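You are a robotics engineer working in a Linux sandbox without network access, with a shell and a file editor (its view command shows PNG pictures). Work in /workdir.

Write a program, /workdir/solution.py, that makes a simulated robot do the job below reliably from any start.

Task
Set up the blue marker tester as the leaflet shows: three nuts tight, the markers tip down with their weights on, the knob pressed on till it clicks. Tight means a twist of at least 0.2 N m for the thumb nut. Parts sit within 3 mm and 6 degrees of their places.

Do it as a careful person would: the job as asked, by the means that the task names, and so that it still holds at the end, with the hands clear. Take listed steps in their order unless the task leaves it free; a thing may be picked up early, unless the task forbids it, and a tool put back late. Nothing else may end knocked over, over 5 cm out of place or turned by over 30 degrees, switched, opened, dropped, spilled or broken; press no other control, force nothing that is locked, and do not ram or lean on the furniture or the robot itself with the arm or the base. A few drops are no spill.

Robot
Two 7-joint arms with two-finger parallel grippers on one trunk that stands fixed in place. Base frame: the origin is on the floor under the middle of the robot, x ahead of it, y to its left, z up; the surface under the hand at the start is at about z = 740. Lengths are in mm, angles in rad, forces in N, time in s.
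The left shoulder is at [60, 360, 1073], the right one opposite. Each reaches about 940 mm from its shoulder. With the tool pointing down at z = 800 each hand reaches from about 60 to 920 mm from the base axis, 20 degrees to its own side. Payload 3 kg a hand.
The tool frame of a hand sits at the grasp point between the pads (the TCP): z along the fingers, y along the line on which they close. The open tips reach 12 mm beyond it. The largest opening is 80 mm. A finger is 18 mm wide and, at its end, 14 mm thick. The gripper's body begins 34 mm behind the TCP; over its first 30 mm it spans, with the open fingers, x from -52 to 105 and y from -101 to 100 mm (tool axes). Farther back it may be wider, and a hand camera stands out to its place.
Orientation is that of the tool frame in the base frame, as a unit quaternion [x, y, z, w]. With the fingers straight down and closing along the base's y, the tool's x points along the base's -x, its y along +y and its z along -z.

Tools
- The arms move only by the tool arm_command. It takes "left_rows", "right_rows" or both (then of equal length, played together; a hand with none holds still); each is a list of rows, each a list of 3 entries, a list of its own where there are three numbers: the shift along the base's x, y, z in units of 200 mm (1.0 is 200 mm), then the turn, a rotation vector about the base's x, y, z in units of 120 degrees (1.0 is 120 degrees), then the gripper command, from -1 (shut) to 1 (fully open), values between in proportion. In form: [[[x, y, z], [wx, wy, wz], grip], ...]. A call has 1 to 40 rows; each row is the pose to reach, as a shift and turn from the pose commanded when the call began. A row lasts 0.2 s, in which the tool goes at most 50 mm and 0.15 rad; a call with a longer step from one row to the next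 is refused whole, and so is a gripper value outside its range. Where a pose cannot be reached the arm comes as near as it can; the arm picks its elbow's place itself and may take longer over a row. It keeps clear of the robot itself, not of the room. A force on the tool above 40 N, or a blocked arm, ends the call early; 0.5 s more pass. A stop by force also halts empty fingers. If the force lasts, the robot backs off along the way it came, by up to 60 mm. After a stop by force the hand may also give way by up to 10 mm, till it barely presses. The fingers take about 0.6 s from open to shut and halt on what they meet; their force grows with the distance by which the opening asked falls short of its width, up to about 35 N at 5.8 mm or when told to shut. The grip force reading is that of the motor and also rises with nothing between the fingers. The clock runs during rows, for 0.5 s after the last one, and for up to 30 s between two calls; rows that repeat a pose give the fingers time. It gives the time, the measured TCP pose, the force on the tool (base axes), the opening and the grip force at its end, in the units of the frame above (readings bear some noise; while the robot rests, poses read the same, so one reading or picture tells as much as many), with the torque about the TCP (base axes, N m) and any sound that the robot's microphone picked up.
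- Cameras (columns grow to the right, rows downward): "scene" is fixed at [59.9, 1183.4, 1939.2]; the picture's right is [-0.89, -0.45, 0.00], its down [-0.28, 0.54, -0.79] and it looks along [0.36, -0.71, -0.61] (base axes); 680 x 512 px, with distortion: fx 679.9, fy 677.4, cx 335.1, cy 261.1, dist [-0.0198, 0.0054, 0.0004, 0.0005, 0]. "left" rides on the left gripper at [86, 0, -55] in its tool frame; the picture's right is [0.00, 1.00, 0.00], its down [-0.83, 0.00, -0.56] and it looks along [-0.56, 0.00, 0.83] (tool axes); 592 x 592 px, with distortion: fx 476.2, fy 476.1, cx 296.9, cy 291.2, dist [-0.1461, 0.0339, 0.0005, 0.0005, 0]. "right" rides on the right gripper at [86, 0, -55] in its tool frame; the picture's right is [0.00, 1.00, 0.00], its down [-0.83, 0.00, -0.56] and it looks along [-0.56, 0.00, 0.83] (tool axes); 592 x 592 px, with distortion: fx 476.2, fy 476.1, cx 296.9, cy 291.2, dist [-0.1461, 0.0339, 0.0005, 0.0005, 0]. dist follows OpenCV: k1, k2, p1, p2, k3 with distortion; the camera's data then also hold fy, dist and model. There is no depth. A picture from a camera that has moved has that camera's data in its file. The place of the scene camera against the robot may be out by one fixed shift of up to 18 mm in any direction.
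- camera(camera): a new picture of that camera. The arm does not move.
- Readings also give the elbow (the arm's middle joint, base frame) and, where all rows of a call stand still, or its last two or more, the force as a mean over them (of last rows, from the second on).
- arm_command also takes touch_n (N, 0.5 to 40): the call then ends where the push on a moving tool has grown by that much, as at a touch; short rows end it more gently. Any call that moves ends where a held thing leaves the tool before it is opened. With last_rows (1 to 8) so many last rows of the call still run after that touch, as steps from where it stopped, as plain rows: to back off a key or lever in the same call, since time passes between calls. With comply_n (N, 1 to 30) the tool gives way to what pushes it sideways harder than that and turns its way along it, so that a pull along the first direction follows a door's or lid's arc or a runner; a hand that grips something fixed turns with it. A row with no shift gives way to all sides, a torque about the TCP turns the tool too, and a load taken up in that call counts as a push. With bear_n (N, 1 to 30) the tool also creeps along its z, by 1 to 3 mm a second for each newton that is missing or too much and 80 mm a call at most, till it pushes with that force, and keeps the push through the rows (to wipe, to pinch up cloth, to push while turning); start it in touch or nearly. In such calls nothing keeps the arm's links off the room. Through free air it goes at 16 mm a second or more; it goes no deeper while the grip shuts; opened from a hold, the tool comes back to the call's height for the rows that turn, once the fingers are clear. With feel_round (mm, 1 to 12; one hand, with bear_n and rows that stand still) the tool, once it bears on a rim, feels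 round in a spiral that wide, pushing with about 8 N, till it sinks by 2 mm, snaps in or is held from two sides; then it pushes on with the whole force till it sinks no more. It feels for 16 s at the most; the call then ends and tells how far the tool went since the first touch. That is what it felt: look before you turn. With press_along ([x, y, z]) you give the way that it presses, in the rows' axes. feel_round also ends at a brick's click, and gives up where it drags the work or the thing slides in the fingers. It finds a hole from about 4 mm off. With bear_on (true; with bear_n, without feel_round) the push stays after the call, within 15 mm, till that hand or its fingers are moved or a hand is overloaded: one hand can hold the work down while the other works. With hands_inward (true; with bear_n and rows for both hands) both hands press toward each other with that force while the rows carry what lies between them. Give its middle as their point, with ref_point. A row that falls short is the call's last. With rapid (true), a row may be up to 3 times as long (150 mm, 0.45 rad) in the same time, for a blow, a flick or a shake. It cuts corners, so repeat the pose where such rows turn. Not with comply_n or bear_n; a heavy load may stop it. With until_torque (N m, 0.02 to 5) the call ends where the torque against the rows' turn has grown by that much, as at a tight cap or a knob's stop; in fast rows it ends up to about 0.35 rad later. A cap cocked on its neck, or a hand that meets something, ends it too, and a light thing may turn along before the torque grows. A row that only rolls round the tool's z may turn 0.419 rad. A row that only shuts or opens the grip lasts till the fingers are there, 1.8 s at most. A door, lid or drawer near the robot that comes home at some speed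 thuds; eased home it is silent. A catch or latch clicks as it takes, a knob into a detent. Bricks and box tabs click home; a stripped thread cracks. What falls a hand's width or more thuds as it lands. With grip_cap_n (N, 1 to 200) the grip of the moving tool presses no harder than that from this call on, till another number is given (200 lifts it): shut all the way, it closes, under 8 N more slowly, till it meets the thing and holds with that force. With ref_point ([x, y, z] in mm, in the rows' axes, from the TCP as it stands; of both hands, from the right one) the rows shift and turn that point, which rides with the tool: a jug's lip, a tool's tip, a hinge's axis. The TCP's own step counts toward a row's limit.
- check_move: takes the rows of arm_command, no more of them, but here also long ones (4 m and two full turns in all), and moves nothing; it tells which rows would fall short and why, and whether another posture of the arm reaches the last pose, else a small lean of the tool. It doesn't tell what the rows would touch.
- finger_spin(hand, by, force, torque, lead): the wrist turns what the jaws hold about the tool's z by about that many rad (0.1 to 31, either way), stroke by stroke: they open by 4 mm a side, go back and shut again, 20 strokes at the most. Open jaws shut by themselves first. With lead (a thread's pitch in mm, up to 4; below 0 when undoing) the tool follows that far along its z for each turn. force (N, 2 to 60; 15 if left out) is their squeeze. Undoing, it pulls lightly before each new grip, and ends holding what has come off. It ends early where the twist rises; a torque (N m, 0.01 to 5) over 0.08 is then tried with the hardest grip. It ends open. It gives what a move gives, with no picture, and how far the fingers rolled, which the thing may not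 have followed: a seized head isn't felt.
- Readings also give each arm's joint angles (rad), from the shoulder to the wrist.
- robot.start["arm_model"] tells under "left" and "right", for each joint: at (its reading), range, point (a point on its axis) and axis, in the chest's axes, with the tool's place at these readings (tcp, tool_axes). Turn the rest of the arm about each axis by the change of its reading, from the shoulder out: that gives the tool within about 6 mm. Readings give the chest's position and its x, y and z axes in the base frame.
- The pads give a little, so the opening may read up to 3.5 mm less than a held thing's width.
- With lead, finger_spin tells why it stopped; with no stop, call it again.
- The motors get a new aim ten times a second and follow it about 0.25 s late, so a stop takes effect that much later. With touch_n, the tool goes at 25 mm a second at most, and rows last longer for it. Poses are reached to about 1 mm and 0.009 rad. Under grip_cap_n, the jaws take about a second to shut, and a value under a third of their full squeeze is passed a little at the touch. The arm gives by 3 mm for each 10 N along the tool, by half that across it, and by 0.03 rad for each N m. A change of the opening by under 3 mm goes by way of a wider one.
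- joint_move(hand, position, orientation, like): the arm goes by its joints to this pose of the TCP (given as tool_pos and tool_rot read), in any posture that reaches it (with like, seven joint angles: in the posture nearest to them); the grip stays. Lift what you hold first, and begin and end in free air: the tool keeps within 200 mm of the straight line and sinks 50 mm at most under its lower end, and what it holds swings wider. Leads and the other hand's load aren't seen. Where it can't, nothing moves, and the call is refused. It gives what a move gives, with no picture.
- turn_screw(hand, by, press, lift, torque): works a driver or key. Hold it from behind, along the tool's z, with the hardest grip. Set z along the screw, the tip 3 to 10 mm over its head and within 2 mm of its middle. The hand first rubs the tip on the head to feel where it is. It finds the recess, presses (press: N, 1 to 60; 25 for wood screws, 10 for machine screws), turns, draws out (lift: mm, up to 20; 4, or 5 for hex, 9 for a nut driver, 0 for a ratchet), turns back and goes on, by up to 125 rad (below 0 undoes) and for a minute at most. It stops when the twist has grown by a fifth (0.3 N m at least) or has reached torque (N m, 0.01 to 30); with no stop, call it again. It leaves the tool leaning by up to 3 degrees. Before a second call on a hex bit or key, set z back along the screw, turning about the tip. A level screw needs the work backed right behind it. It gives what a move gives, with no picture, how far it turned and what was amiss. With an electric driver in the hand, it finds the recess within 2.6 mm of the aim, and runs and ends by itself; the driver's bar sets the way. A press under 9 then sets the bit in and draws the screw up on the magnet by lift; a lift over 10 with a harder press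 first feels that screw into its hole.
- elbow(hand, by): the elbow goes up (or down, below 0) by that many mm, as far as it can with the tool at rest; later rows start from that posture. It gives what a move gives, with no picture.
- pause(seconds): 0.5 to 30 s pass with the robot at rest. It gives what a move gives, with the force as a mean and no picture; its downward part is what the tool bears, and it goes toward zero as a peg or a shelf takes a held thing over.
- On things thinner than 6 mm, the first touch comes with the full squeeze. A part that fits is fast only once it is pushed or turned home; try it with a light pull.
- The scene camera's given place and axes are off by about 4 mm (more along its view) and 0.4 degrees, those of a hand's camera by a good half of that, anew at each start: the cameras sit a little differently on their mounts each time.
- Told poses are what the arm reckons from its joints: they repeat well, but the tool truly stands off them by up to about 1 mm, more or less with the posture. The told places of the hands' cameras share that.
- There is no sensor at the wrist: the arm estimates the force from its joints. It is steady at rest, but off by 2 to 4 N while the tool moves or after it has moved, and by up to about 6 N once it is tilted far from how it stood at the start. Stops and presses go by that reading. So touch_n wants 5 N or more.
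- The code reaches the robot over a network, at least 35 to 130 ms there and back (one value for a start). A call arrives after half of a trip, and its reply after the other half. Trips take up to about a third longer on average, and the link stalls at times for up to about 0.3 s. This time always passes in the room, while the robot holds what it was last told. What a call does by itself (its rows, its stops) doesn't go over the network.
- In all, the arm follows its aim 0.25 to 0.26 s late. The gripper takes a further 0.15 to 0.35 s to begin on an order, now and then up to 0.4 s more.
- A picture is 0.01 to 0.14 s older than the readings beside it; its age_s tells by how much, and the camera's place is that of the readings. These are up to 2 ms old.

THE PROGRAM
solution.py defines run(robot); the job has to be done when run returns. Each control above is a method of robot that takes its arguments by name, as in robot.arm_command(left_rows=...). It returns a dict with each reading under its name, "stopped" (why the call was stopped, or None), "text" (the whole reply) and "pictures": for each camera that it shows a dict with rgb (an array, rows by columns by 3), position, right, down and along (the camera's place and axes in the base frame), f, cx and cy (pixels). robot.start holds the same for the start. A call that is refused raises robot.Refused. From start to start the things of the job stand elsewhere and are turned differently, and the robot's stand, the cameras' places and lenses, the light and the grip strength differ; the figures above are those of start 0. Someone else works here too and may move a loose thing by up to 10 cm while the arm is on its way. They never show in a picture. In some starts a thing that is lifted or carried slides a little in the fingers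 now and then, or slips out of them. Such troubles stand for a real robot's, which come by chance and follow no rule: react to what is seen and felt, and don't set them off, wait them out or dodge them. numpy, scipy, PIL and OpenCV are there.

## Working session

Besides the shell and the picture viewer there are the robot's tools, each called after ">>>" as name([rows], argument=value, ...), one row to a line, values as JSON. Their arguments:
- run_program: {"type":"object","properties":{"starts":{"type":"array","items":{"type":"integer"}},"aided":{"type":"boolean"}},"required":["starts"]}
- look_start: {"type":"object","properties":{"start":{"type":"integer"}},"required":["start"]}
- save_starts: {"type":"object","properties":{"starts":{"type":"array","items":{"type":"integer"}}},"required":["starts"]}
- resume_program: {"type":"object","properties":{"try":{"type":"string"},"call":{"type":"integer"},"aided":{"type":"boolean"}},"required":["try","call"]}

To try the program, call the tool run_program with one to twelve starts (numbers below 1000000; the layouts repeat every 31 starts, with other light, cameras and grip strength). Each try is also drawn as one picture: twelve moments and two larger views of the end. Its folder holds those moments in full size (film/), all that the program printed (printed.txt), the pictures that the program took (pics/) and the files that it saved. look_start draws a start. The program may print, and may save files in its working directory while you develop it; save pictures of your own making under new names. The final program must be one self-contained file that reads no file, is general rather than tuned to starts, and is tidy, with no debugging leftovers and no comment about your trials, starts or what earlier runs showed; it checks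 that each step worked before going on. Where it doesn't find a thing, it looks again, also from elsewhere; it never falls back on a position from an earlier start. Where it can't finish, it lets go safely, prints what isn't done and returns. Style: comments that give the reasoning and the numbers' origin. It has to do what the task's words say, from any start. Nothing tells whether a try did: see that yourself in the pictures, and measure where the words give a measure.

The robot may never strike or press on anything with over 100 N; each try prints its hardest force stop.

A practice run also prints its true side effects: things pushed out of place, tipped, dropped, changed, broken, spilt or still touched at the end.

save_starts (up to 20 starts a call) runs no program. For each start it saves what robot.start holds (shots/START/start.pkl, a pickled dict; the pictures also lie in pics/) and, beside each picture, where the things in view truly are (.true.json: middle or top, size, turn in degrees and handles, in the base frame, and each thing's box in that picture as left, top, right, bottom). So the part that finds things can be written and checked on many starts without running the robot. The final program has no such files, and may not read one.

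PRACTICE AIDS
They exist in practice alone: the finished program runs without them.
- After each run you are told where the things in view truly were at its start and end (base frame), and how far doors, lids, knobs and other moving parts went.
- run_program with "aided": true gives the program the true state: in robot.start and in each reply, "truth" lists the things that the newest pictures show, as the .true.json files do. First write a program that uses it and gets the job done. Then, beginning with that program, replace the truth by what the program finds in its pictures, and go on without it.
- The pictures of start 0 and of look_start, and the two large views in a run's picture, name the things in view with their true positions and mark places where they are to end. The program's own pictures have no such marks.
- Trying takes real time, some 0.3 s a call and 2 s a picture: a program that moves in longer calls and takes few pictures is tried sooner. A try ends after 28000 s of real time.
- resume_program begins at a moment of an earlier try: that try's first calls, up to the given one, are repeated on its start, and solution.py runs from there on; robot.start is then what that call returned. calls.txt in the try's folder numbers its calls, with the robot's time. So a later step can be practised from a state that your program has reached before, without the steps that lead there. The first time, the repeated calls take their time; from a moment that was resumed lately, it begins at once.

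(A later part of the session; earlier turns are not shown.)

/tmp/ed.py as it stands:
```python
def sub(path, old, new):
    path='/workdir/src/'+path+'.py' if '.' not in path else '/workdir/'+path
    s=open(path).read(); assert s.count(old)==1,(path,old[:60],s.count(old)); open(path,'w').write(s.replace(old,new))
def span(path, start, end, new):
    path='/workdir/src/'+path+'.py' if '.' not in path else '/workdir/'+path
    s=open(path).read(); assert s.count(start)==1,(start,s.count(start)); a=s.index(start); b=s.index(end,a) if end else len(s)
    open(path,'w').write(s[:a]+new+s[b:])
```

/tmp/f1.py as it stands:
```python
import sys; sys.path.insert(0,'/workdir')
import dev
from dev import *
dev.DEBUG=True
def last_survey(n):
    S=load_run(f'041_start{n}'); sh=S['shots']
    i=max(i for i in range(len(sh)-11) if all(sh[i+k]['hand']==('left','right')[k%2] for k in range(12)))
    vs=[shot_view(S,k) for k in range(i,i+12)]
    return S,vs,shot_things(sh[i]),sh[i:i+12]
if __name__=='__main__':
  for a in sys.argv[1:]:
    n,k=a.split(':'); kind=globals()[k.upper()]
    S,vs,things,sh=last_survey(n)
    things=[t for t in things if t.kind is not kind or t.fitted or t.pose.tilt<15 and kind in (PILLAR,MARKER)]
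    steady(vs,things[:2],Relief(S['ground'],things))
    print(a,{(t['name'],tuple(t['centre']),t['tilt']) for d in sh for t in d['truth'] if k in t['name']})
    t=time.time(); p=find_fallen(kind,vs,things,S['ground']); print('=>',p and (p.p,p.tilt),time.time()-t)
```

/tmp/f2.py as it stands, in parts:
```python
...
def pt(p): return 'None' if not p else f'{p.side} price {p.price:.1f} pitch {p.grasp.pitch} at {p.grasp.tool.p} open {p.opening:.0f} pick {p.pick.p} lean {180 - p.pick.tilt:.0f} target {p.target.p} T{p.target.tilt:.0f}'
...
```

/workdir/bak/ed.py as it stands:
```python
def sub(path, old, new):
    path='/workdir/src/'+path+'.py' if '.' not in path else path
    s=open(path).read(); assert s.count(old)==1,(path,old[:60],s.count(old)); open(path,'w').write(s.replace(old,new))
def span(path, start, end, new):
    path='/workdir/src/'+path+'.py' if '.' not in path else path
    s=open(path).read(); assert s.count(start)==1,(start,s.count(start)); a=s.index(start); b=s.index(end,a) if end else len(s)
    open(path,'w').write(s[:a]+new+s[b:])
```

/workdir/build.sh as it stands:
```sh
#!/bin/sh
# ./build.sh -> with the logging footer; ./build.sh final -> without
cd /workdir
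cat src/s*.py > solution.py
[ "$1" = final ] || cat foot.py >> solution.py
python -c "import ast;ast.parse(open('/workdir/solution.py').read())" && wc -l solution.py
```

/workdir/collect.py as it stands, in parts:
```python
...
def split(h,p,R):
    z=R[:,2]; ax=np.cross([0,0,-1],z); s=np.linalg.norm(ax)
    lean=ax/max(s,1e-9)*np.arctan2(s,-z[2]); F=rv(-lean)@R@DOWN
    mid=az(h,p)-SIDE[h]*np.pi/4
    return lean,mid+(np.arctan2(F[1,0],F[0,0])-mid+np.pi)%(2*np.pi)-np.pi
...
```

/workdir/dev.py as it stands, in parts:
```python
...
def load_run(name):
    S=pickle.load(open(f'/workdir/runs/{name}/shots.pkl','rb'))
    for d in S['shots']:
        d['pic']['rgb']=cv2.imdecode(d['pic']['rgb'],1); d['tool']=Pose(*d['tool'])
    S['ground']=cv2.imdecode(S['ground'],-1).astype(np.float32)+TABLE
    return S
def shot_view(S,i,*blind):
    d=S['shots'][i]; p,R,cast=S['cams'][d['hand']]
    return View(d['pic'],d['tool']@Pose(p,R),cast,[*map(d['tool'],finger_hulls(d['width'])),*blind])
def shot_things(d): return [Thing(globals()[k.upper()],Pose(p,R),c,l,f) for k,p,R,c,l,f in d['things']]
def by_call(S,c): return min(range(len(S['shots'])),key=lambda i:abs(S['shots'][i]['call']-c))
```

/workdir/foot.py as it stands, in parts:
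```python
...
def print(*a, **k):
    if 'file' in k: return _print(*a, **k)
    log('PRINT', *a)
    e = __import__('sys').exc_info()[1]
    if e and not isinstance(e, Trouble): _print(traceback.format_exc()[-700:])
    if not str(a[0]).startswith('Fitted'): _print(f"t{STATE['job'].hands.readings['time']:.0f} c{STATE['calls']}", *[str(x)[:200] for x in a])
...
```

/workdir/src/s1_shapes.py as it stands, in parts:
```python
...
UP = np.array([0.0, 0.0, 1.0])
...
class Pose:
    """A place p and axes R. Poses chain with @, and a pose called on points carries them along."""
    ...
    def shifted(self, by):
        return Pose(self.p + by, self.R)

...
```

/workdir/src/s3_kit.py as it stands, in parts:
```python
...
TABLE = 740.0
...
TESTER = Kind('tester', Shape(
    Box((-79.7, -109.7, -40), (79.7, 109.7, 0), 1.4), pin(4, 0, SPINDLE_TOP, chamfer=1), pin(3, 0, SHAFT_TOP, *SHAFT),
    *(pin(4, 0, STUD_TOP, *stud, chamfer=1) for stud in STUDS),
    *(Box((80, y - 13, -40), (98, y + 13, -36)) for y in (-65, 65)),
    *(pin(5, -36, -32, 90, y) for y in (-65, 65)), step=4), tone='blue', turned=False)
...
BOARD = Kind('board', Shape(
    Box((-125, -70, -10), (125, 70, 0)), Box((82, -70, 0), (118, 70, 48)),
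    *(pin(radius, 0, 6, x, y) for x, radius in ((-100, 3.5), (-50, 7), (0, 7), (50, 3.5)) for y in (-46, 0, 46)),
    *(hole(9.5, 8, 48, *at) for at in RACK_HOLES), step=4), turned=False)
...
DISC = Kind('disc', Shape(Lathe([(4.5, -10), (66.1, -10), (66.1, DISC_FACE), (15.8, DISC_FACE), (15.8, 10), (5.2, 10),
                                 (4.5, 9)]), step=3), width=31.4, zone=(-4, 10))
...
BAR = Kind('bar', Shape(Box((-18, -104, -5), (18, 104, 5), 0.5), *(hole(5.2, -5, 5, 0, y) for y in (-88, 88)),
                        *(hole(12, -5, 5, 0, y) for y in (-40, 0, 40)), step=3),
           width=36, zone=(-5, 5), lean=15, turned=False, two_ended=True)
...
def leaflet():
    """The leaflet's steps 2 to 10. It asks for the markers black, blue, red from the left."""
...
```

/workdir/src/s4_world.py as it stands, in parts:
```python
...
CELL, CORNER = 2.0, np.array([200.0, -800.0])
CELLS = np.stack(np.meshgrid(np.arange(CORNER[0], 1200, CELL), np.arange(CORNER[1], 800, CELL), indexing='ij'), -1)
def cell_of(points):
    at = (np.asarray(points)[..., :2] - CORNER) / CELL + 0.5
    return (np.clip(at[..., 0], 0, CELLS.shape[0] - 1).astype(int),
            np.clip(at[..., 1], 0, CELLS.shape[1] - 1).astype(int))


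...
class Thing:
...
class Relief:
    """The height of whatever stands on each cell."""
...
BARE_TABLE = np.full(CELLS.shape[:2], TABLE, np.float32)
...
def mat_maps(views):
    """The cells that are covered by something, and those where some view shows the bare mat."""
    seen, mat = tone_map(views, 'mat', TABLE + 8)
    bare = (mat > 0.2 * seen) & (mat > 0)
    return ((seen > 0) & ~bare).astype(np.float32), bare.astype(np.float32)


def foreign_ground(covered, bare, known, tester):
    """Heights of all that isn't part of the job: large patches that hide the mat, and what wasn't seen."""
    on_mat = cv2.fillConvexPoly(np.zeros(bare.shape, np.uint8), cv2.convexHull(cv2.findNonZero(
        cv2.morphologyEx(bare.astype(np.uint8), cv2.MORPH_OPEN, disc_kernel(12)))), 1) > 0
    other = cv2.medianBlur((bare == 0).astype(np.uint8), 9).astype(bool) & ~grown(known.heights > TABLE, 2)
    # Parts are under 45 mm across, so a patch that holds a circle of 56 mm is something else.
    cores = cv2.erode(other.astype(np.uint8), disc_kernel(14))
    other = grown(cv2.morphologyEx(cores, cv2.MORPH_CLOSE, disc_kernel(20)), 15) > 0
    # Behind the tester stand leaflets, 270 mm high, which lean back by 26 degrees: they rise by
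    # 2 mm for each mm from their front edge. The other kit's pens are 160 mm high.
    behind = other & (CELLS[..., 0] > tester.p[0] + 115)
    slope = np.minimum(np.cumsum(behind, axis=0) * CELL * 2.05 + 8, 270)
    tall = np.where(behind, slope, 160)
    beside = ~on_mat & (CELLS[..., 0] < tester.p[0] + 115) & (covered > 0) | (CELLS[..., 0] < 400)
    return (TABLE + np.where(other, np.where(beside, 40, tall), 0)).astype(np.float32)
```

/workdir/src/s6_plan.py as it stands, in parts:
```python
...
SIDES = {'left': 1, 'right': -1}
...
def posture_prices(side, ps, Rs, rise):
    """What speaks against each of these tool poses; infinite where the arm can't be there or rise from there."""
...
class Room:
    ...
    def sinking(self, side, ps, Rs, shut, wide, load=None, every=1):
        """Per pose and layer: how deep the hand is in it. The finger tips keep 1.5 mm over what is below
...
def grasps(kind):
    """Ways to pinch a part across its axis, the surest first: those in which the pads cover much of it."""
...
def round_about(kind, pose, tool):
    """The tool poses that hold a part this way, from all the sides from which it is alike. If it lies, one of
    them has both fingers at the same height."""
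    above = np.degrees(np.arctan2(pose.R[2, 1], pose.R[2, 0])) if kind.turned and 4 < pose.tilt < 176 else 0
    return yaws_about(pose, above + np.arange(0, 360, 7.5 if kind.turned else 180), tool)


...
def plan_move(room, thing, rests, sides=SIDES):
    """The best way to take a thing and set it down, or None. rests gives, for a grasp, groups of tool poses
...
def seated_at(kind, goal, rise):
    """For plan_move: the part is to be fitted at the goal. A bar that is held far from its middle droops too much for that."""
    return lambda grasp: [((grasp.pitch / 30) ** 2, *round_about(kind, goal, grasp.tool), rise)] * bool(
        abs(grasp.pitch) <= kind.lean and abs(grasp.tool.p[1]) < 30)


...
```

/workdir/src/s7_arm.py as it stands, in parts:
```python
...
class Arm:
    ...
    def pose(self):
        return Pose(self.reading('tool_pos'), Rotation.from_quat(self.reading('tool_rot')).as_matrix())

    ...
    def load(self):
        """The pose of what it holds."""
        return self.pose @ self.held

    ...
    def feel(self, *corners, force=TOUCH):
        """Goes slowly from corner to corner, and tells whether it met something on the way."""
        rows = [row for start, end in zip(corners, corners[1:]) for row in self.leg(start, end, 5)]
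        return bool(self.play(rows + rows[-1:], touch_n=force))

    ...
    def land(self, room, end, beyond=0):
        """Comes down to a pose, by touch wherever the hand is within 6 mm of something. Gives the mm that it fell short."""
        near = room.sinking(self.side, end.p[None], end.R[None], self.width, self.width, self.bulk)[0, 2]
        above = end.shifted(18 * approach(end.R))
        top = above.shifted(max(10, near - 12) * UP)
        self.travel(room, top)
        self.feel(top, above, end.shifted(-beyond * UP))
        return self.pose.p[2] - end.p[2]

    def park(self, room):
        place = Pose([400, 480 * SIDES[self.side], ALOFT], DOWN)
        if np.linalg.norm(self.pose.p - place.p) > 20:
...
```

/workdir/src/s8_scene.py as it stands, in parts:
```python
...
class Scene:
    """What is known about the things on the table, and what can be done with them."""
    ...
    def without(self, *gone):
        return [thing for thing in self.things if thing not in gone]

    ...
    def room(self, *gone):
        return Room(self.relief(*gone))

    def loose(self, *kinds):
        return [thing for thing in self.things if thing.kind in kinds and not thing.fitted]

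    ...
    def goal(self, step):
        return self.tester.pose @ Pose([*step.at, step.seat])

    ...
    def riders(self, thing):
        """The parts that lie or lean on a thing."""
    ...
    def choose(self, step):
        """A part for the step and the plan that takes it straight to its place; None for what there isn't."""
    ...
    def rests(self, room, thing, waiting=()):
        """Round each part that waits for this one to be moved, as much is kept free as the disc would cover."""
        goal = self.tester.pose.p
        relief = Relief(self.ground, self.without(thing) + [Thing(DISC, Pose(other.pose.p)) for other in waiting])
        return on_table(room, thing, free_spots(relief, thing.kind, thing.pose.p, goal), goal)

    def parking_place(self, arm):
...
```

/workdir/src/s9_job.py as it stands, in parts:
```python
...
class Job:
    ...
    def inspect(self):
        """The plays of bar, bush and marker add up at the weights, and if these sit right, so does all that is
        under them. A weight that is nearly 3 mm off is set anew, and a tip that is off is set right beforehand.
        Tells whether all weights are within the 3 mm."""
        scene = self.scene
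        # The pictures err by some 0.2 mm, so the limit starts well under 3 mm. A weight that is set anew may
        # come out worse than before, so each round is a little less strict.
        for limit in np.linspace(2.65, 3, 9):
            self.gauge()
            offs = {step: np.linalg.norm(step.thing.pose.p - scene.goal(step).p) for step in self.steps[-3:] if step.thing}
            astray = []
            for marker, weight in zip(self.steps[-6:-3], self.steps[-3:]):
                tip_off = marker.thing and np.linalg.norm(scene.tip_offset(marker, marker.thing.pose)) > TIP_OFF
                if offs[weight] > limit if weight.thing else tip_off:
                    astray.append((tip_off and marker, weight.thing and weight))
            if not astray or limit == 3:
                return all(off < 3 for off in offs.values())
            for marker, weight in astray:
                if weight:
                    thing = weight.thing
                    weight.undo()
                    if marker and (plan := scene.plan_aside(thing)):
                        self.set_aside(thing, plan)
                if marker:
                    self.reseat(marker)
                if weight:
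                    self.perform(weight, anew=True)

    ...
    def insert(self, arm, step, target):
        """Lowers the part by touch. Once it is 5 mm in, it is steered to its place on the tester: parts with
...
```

```bash
cd /workdir; export OMP_NUM_THREADS=1; cat > /tmp/g1.py <<'E'
import sys; sys.path.insert(0,'/workdir'); sys.path.insert(0,'/tmp')
from dev import *
from f2 import pt
S=load_run('045_start243'); d=S['shots'][by_call(S,225)]
sc=Scene(); sc.things=shot_things(d); sc.tester=sc.things[0]; sc.ground=S['ground']; step=leaflet()[6]
bar=sc.loose(BAR)[0]; goal=sc.goal(step); room=sc.room(bar); print(bar.pose.p,bar.pose.yaw,goal.p, sc.riders(bar))
for side in SIDES:
  for g in grasps(BAR):
    if abs(g.pitch)>15 or abs(g.tool.p[1])>30 or g.tool.p[2]>12 or g.tool.p[2]<8: continue
    ps,Rs=round_about(BAR,goal,g.tool); a=posture_prices(side,ps,Rs,step.depth+30); s=room.sinking(side,ps,Rs,36,46)
    if np.isfinite(a).any() and s[:,0].min()<3: print(side,g.pitch,g.tool.p,a,s[:,0],s[:,1])
print(pt(plan_move(room,bar,seated_at(BAR,goal,step.depth+30))))
for g in grasps(BAR):
    if abs(g.pitch)==0 and g.tool.p[2]<12:
        ps,Rs=round_about(BAR,goal,g.tool); print(g.tool.p,posture_prices('right',ps,Rs,50),room.sinking('right',ps,Rs,36,46)[:,:2].ravel())
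h=room.layers[...,0][200:420,230:520]-TABLE
cv2.imwrite('v/a.png',cv2.resize(cv2.applyColorMap((h.clip(0,200)*1.27).astype(np.uint8),cv2.COLORMAP_JET)[::-1,::-1],None,fx=3,fy=3,interpolation=0))
E
python /tmp/g1.py | head -40
```

```text
[ 488.84 -104.12  745.  ] -135.19809401935206 [741.56 -89.79 855.  ] []
None
[0.  0.  4.8] [ 0. inf] [9.2 9.2 9.2 9.2]
[0.  0.  8.8] [ 0. inf] [5.2 5.2 5.2 5.2]
[ -0.  -20.    4.8] [ 0. inf] [9.2 9.2 9.2 9.2]
[ 0.  20.   4.8] [ 0. inf] [9.2 9.2 9.2 9.2]
[ -0.  -20.    8.8] [ 0. inf] [5.2 5.2 5.2 5.2]
[ 0.  20.   8.8] [ 0. inf] [5.2 5.2 5.2 5.2]
[ -0.  -55.    4.8] [ 0. inf] [9.2 9.2 9.2 9.2]
[ 0.  55.   4.8] [ 0. inf] [9.2 9.2 9.2 9.2]
[ -0.  -55.    8.8] [ 0. inf] [5.2 5.2 5.2 5.2]
[ 0.  55.   8.8] [ 0. inf] [5.2 5.2 5.2 5.2]
```

View /workdir/v/a.png

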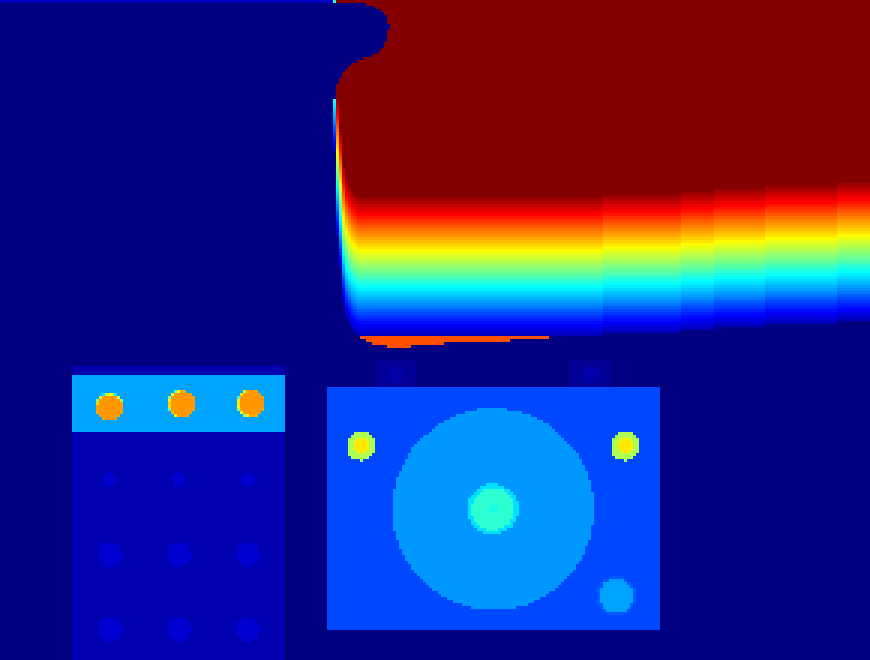

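```bash
cd /workdir; export OMP_NUM_THREADS=1; cat > /tmp/g2.py <<'E'
import sys; sys.path.insert(0,'/workdir')
from dev import *
ims=[];seen=set()
for f in sorted(glob.glob('runs/04[015]*/shots.pkl')+glob.glob('runs/038*/shots.pkl'))[::-1]:
    n=int(f.split('start')[1].split('/')[0])
    if n%31 in seen: continue
    S=pickle.load(open(f,'rb'))
    if len(S['shots'])<13: continue
    seen.add(n%31); g=cv2.imdecode(S['ground'],-1).astype(np.float32)+TABLE; th=shot_things(S['shots'][12]); del S
    h=Relief(g,th).heights[60:420,60:740]-TABLE
    im=cv2.resize(cv2.applyColorMap((h.clip(0,270)*.94).astype(np.uint8),cv2.COLORMAP_JET)[::-1,::-1],(340,180),interpolation=0).copy()
    T=th[0].pose.p; band=(np.abs(CELLS[...,1]-T[1])<110)&(g>TABLE)&(CELLS[...,0]>T[0])
    cv2.putText(im,f'{n} L{n%31} {CELLS[band][:,0].min()-T[0]:.0f}',(3,172),0,.5,(255,255,255)); ims.append(im)
while len(ims)%5: ims.append(0*ims[0])
cv2.imwrite('v/a.png',np.vstack([np.hstack(ims[i:i+5]) for i in range(0,len(ims),5)]))
E
python /tmp/g2.py
```

```text
(no output)
```

View /workdir/v/a.png

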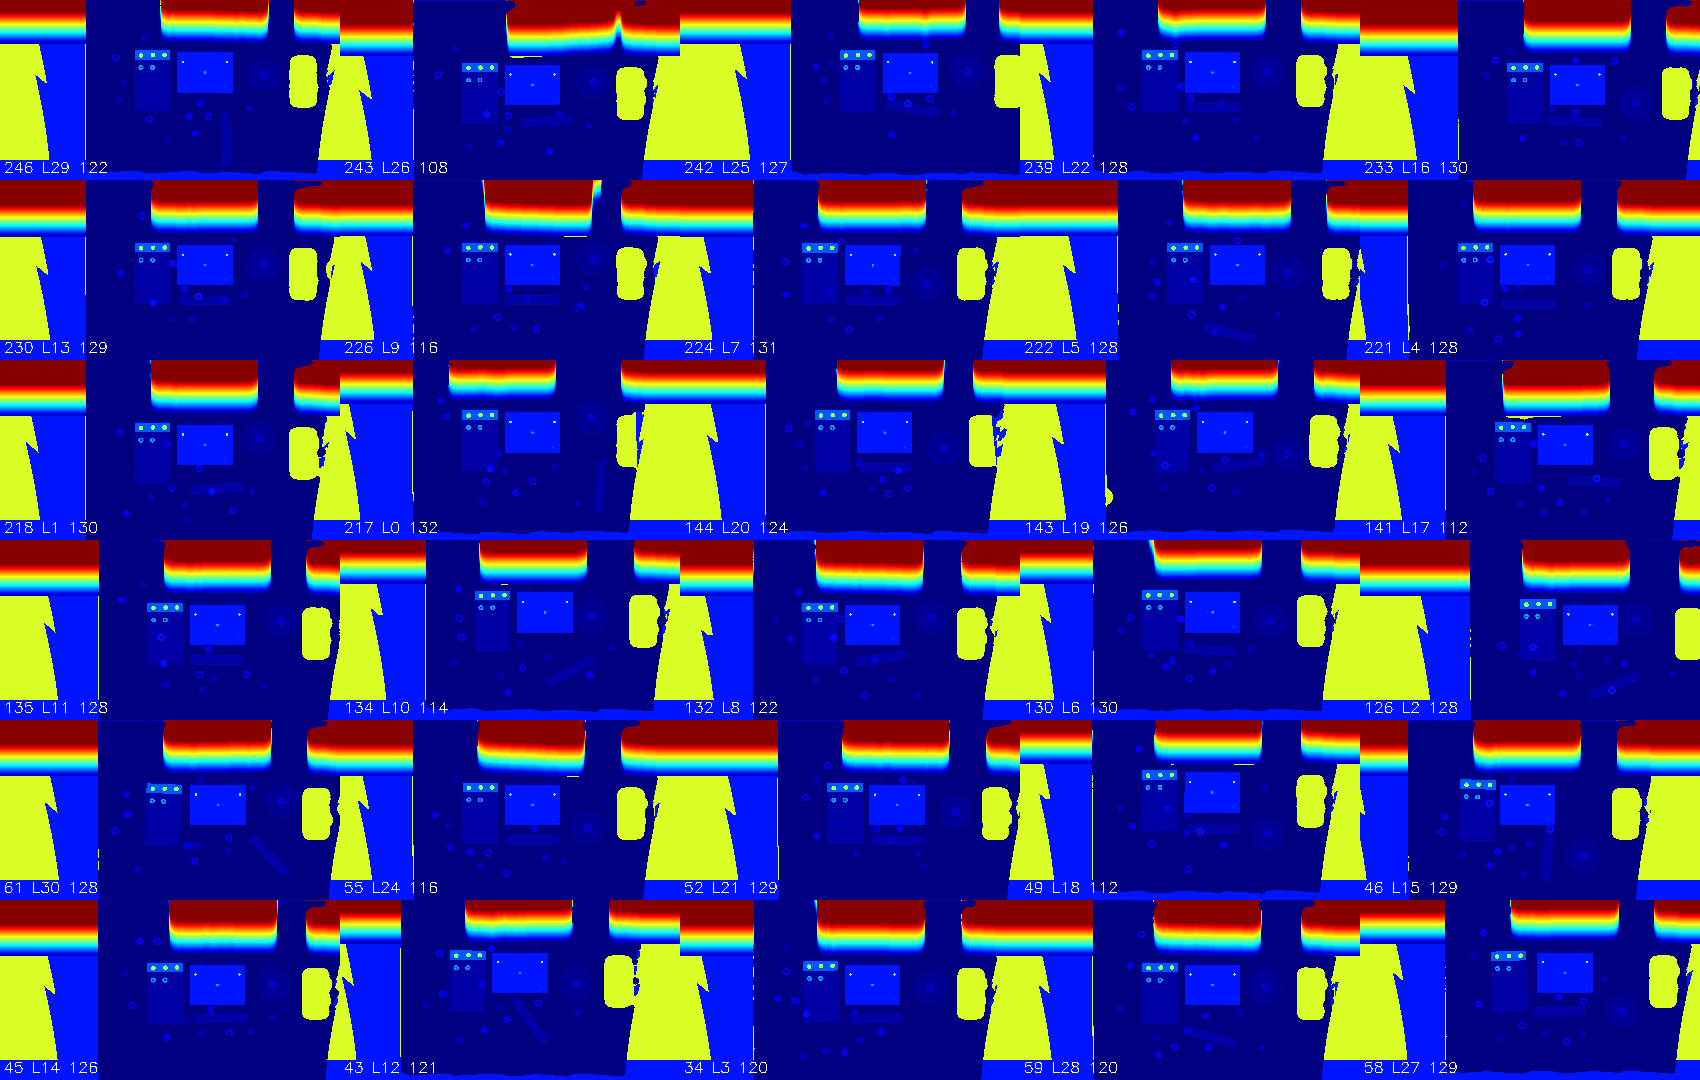

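```bash
cd /workdir; export OMP_NUM_THREADS=1; python - <<'E'
exec(open('/tmp/ed.py').read())
sub('s4_world','''    # Behind the tester stand leaflets, 270 mm high, which lean back by 26 degrees: they rise by
    # 2 mm for each mm from their front edge. The other kit's pens are 160 mm high.
    behind = other & (CELLS[..., 0] > tester.p[0] + 115)
    slope = np.minimum(np.cumsum(behind, axis=0) * CELL * 2.05 + 8, 270)
    tall = np.where(behind, slope, 160)
    beside = ~on_mat & (CELLS[..., 0] < tester.p[0] + 115) & (covered > 0) | (CELLS[..., 0] < 400)
''','''    # Behind the tester stand leaflets, 270 mm high, which lean back by 26 degrees: they rise by 2 mm for each
    # mm from their front edge. What reaches further forward than the tester's back is the other kit, with pens
    # that are 160 mm high.
    near = CELLS[..., 0] < tester.p[0] + 115
    behind = other & ~(near & (other | (CELLS[..., 0] < tester.p[0] + 75))[np.minimum(np.arange(len(other)), cell_of(tester.p + 75)[0] - 1)])
    slope = np.minimum(np.cumsum(behind, axis=0) * CELL * 2.05 + 8, 270)
    tall = np.where(behind, slope, 160)
    beside = ~on_mat & near & (covered > 0) | (CELLS[..., 0] < 400)
''')
span('s4_world','    behind = other & ~(near','    slope = ','''    back = cell_of(tester.p + 80)[0]
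    behind = other & (CELLS[..., 0] > tester.p[0] + 80) & ~(near & other[back])
''')
sub('s8_scene','''        """Round each part that waits for this one to be moved, as much is kept free as the disc would cover."""
        goal = self.tester.pose.p
        relief = Relief(self.ground, self.without(thing) + [Thing(DISC, Pose(other.pose.p)) for other in waiting])
''','''        """Round each part that waits for this one to be moved, as much is kept free as the disc would cover.
        A part that was set down twice already gets another place than the one it has."""
        goal, others = self.tester.pose.p, self.without(thing) if thing.moves < 2 else self.things
        relief = Relief(self.ground, others + [Thing(DISC, Pose(other.pose.p)) for other in waiting])
''')
sub('s7_arm','''        self.feel(top, above, end.shifted(-beyond * UP))
''','''        self.feel(top, above, end.shifted(-beyond * UP))
        if 3 < self.pose.p[2] - end.p[2] < 18:
            # The force reading jumps now and then; a real obstacle stops the hand a second time.
            self.feel(self.pose, end.shifted(-beyond * UP))
''')
sub('s9_job','np.linspace(2.65, 3, 9)','np.linspace(2.5, 3, 11)')
E
sed -n '/^def foreign_ground/,$p' src/s4_world.py
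cat > /tmp/g3.py <<'E'
import sys; sys.path.insert(0,'/workdir')
from dev import *
ims=[]
for r in ('045_start243','045_start226','040_start49','041_start141'):
    S=load_run(r); vs=[shot_view(S,i) for i in range(12)]; th=shot_things(S['shots'][12]); big=[t for t in th if t.kind in (TESTER,BOARD,DISC,BAR)]
    g=foreign_ground(*mat_maps(vs),Relief(BARE_TABLE,big),th[0].pose)
    h=Relief(g,th).heights[60:420,60:740]-TABLE
    ims.append(cv2.applyColorMap((h.clip(0,270)*.94).astype(np.uint8),cv2.COLORMAP_JET)[::-1,::-1])
    if r.endswith('243'):
        sc=Scene(); sc.things=shot_things(S['shots'][by_call(S,225)]); sc.tester=sc.things[0]; sc.ground=g; t,p=sc.choose(leaflet()[6]); print(p and (p.price,p.side,p.grasp.pitch))
    del S,vs
cv2.imwrite('v/a.png',np.vstack([np.hstack(ims[:2]),np.hstack(ims[2:])]))
E
python /tmp/g3.py
```

```text
def foreign_ground(covered, bare, known, tester):
    """Heights of all that isn't part of the job: large patches that hide the mat, and what wasn't seen."""
    on_mat = cv2.fillConvexPoly(np.zeros(bare.shape, np.uint8), cv2.convexHull(cv2.findNonZero(
        cv2.morphologyEx(bare.astype(np.uint8), cv2.MORPH_OPEN, disc_kernel(12)))), 1) > 0
    other = cv2.medianBlur((bare == 0).astype(np.uint8), 9).astype(bool) & ~grown(known.heights > TABLE, 2)
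    # Parts are under 45 mm across, so a patch that holds a circle of 56 mm is something else.
    cores = cv2.erode(other.astype(np.uint8), disc_kernel(14))
    other = grown(cv2.morphologyEx(cores, cv2.MORPH_CLOSE, disc_kernel(20)), 15) > 0
    # Behind the tester stand leaflets, 270 mm high, which lean back by 26 degrees: they rise by 2 mm for each
    # mm from their front edge. What reaches further forward than the tester's back is the other kit, with pens
    # that are 160 mm high.
    near = CELLS[..., 0] < tester.p[0] + 115
    back = cell_of(tester.p + 80)[0]
    behind = other & (CELLS[..., 0] > tester.p[0] + 80) & ~(near & other[back])
    slope = np.minimum(np.cumsum(behind, axis=0) * CELL * 2.05 + 8, 270)
    tall = np.where(behind, slope, 160)
    beside = ~on_mat & near & (covered > 0) | (CELLS[..., 0] < 400)
    return (TABLE + np.where(other, np.where(beside, 40, tall), 0)).astype(np.float32)
(np.float64(1.6025727331118942), 'right', 0)
```

View /workdir/v/a.png

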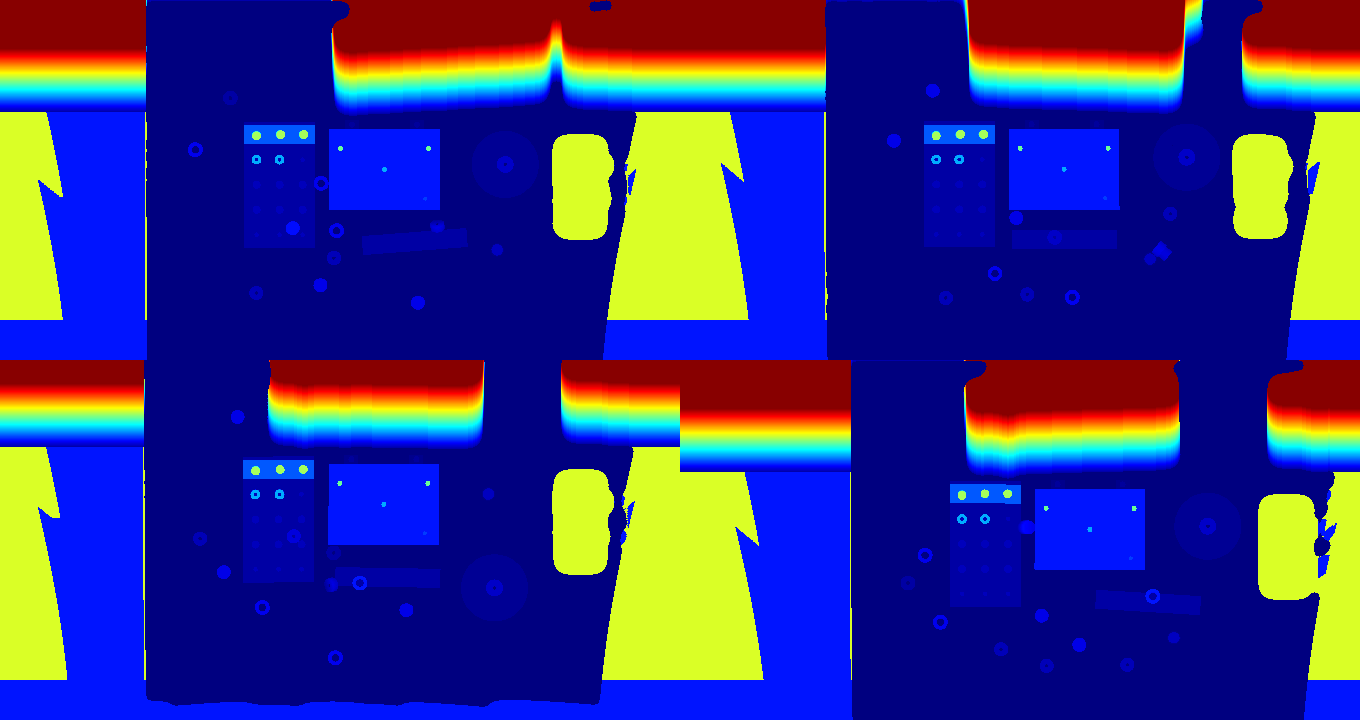

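```bash
cd /workdir; export OMP_NUM_THREADS=1; python - <<'E'
exec(open('/tmp/ed.py').read())
span('s4_world','    # Behind the tester stand leaflets','    return (TABLE + np.where(other','''    # Behind the tester stand leaflets, 270 mm high, which lean back by 26 degrees: they rise by 2 mm for each
    # mm from their front edge. The other kit, with pens that are 160 mm high, ends level with the tester's back.
    behind = CELLS[..., 0] > tester.p[0] + 90
    slope = np.minimum(np.cumsum(other & behind, axis=0) * CELL * 2.05 + 8, 270)
    tall = np.where(behind, slope, 160)
    beside = ~on_mat & ~behind & (covered > 0) | (CELLS[..., 0] < 400)
''')
E
python /tmp/g3.py; ./build.sh; cp -r src bak/src_1255
```

```text
(np.float64(1.6025727331118942), 'right', 0)
2574 solution.py
```

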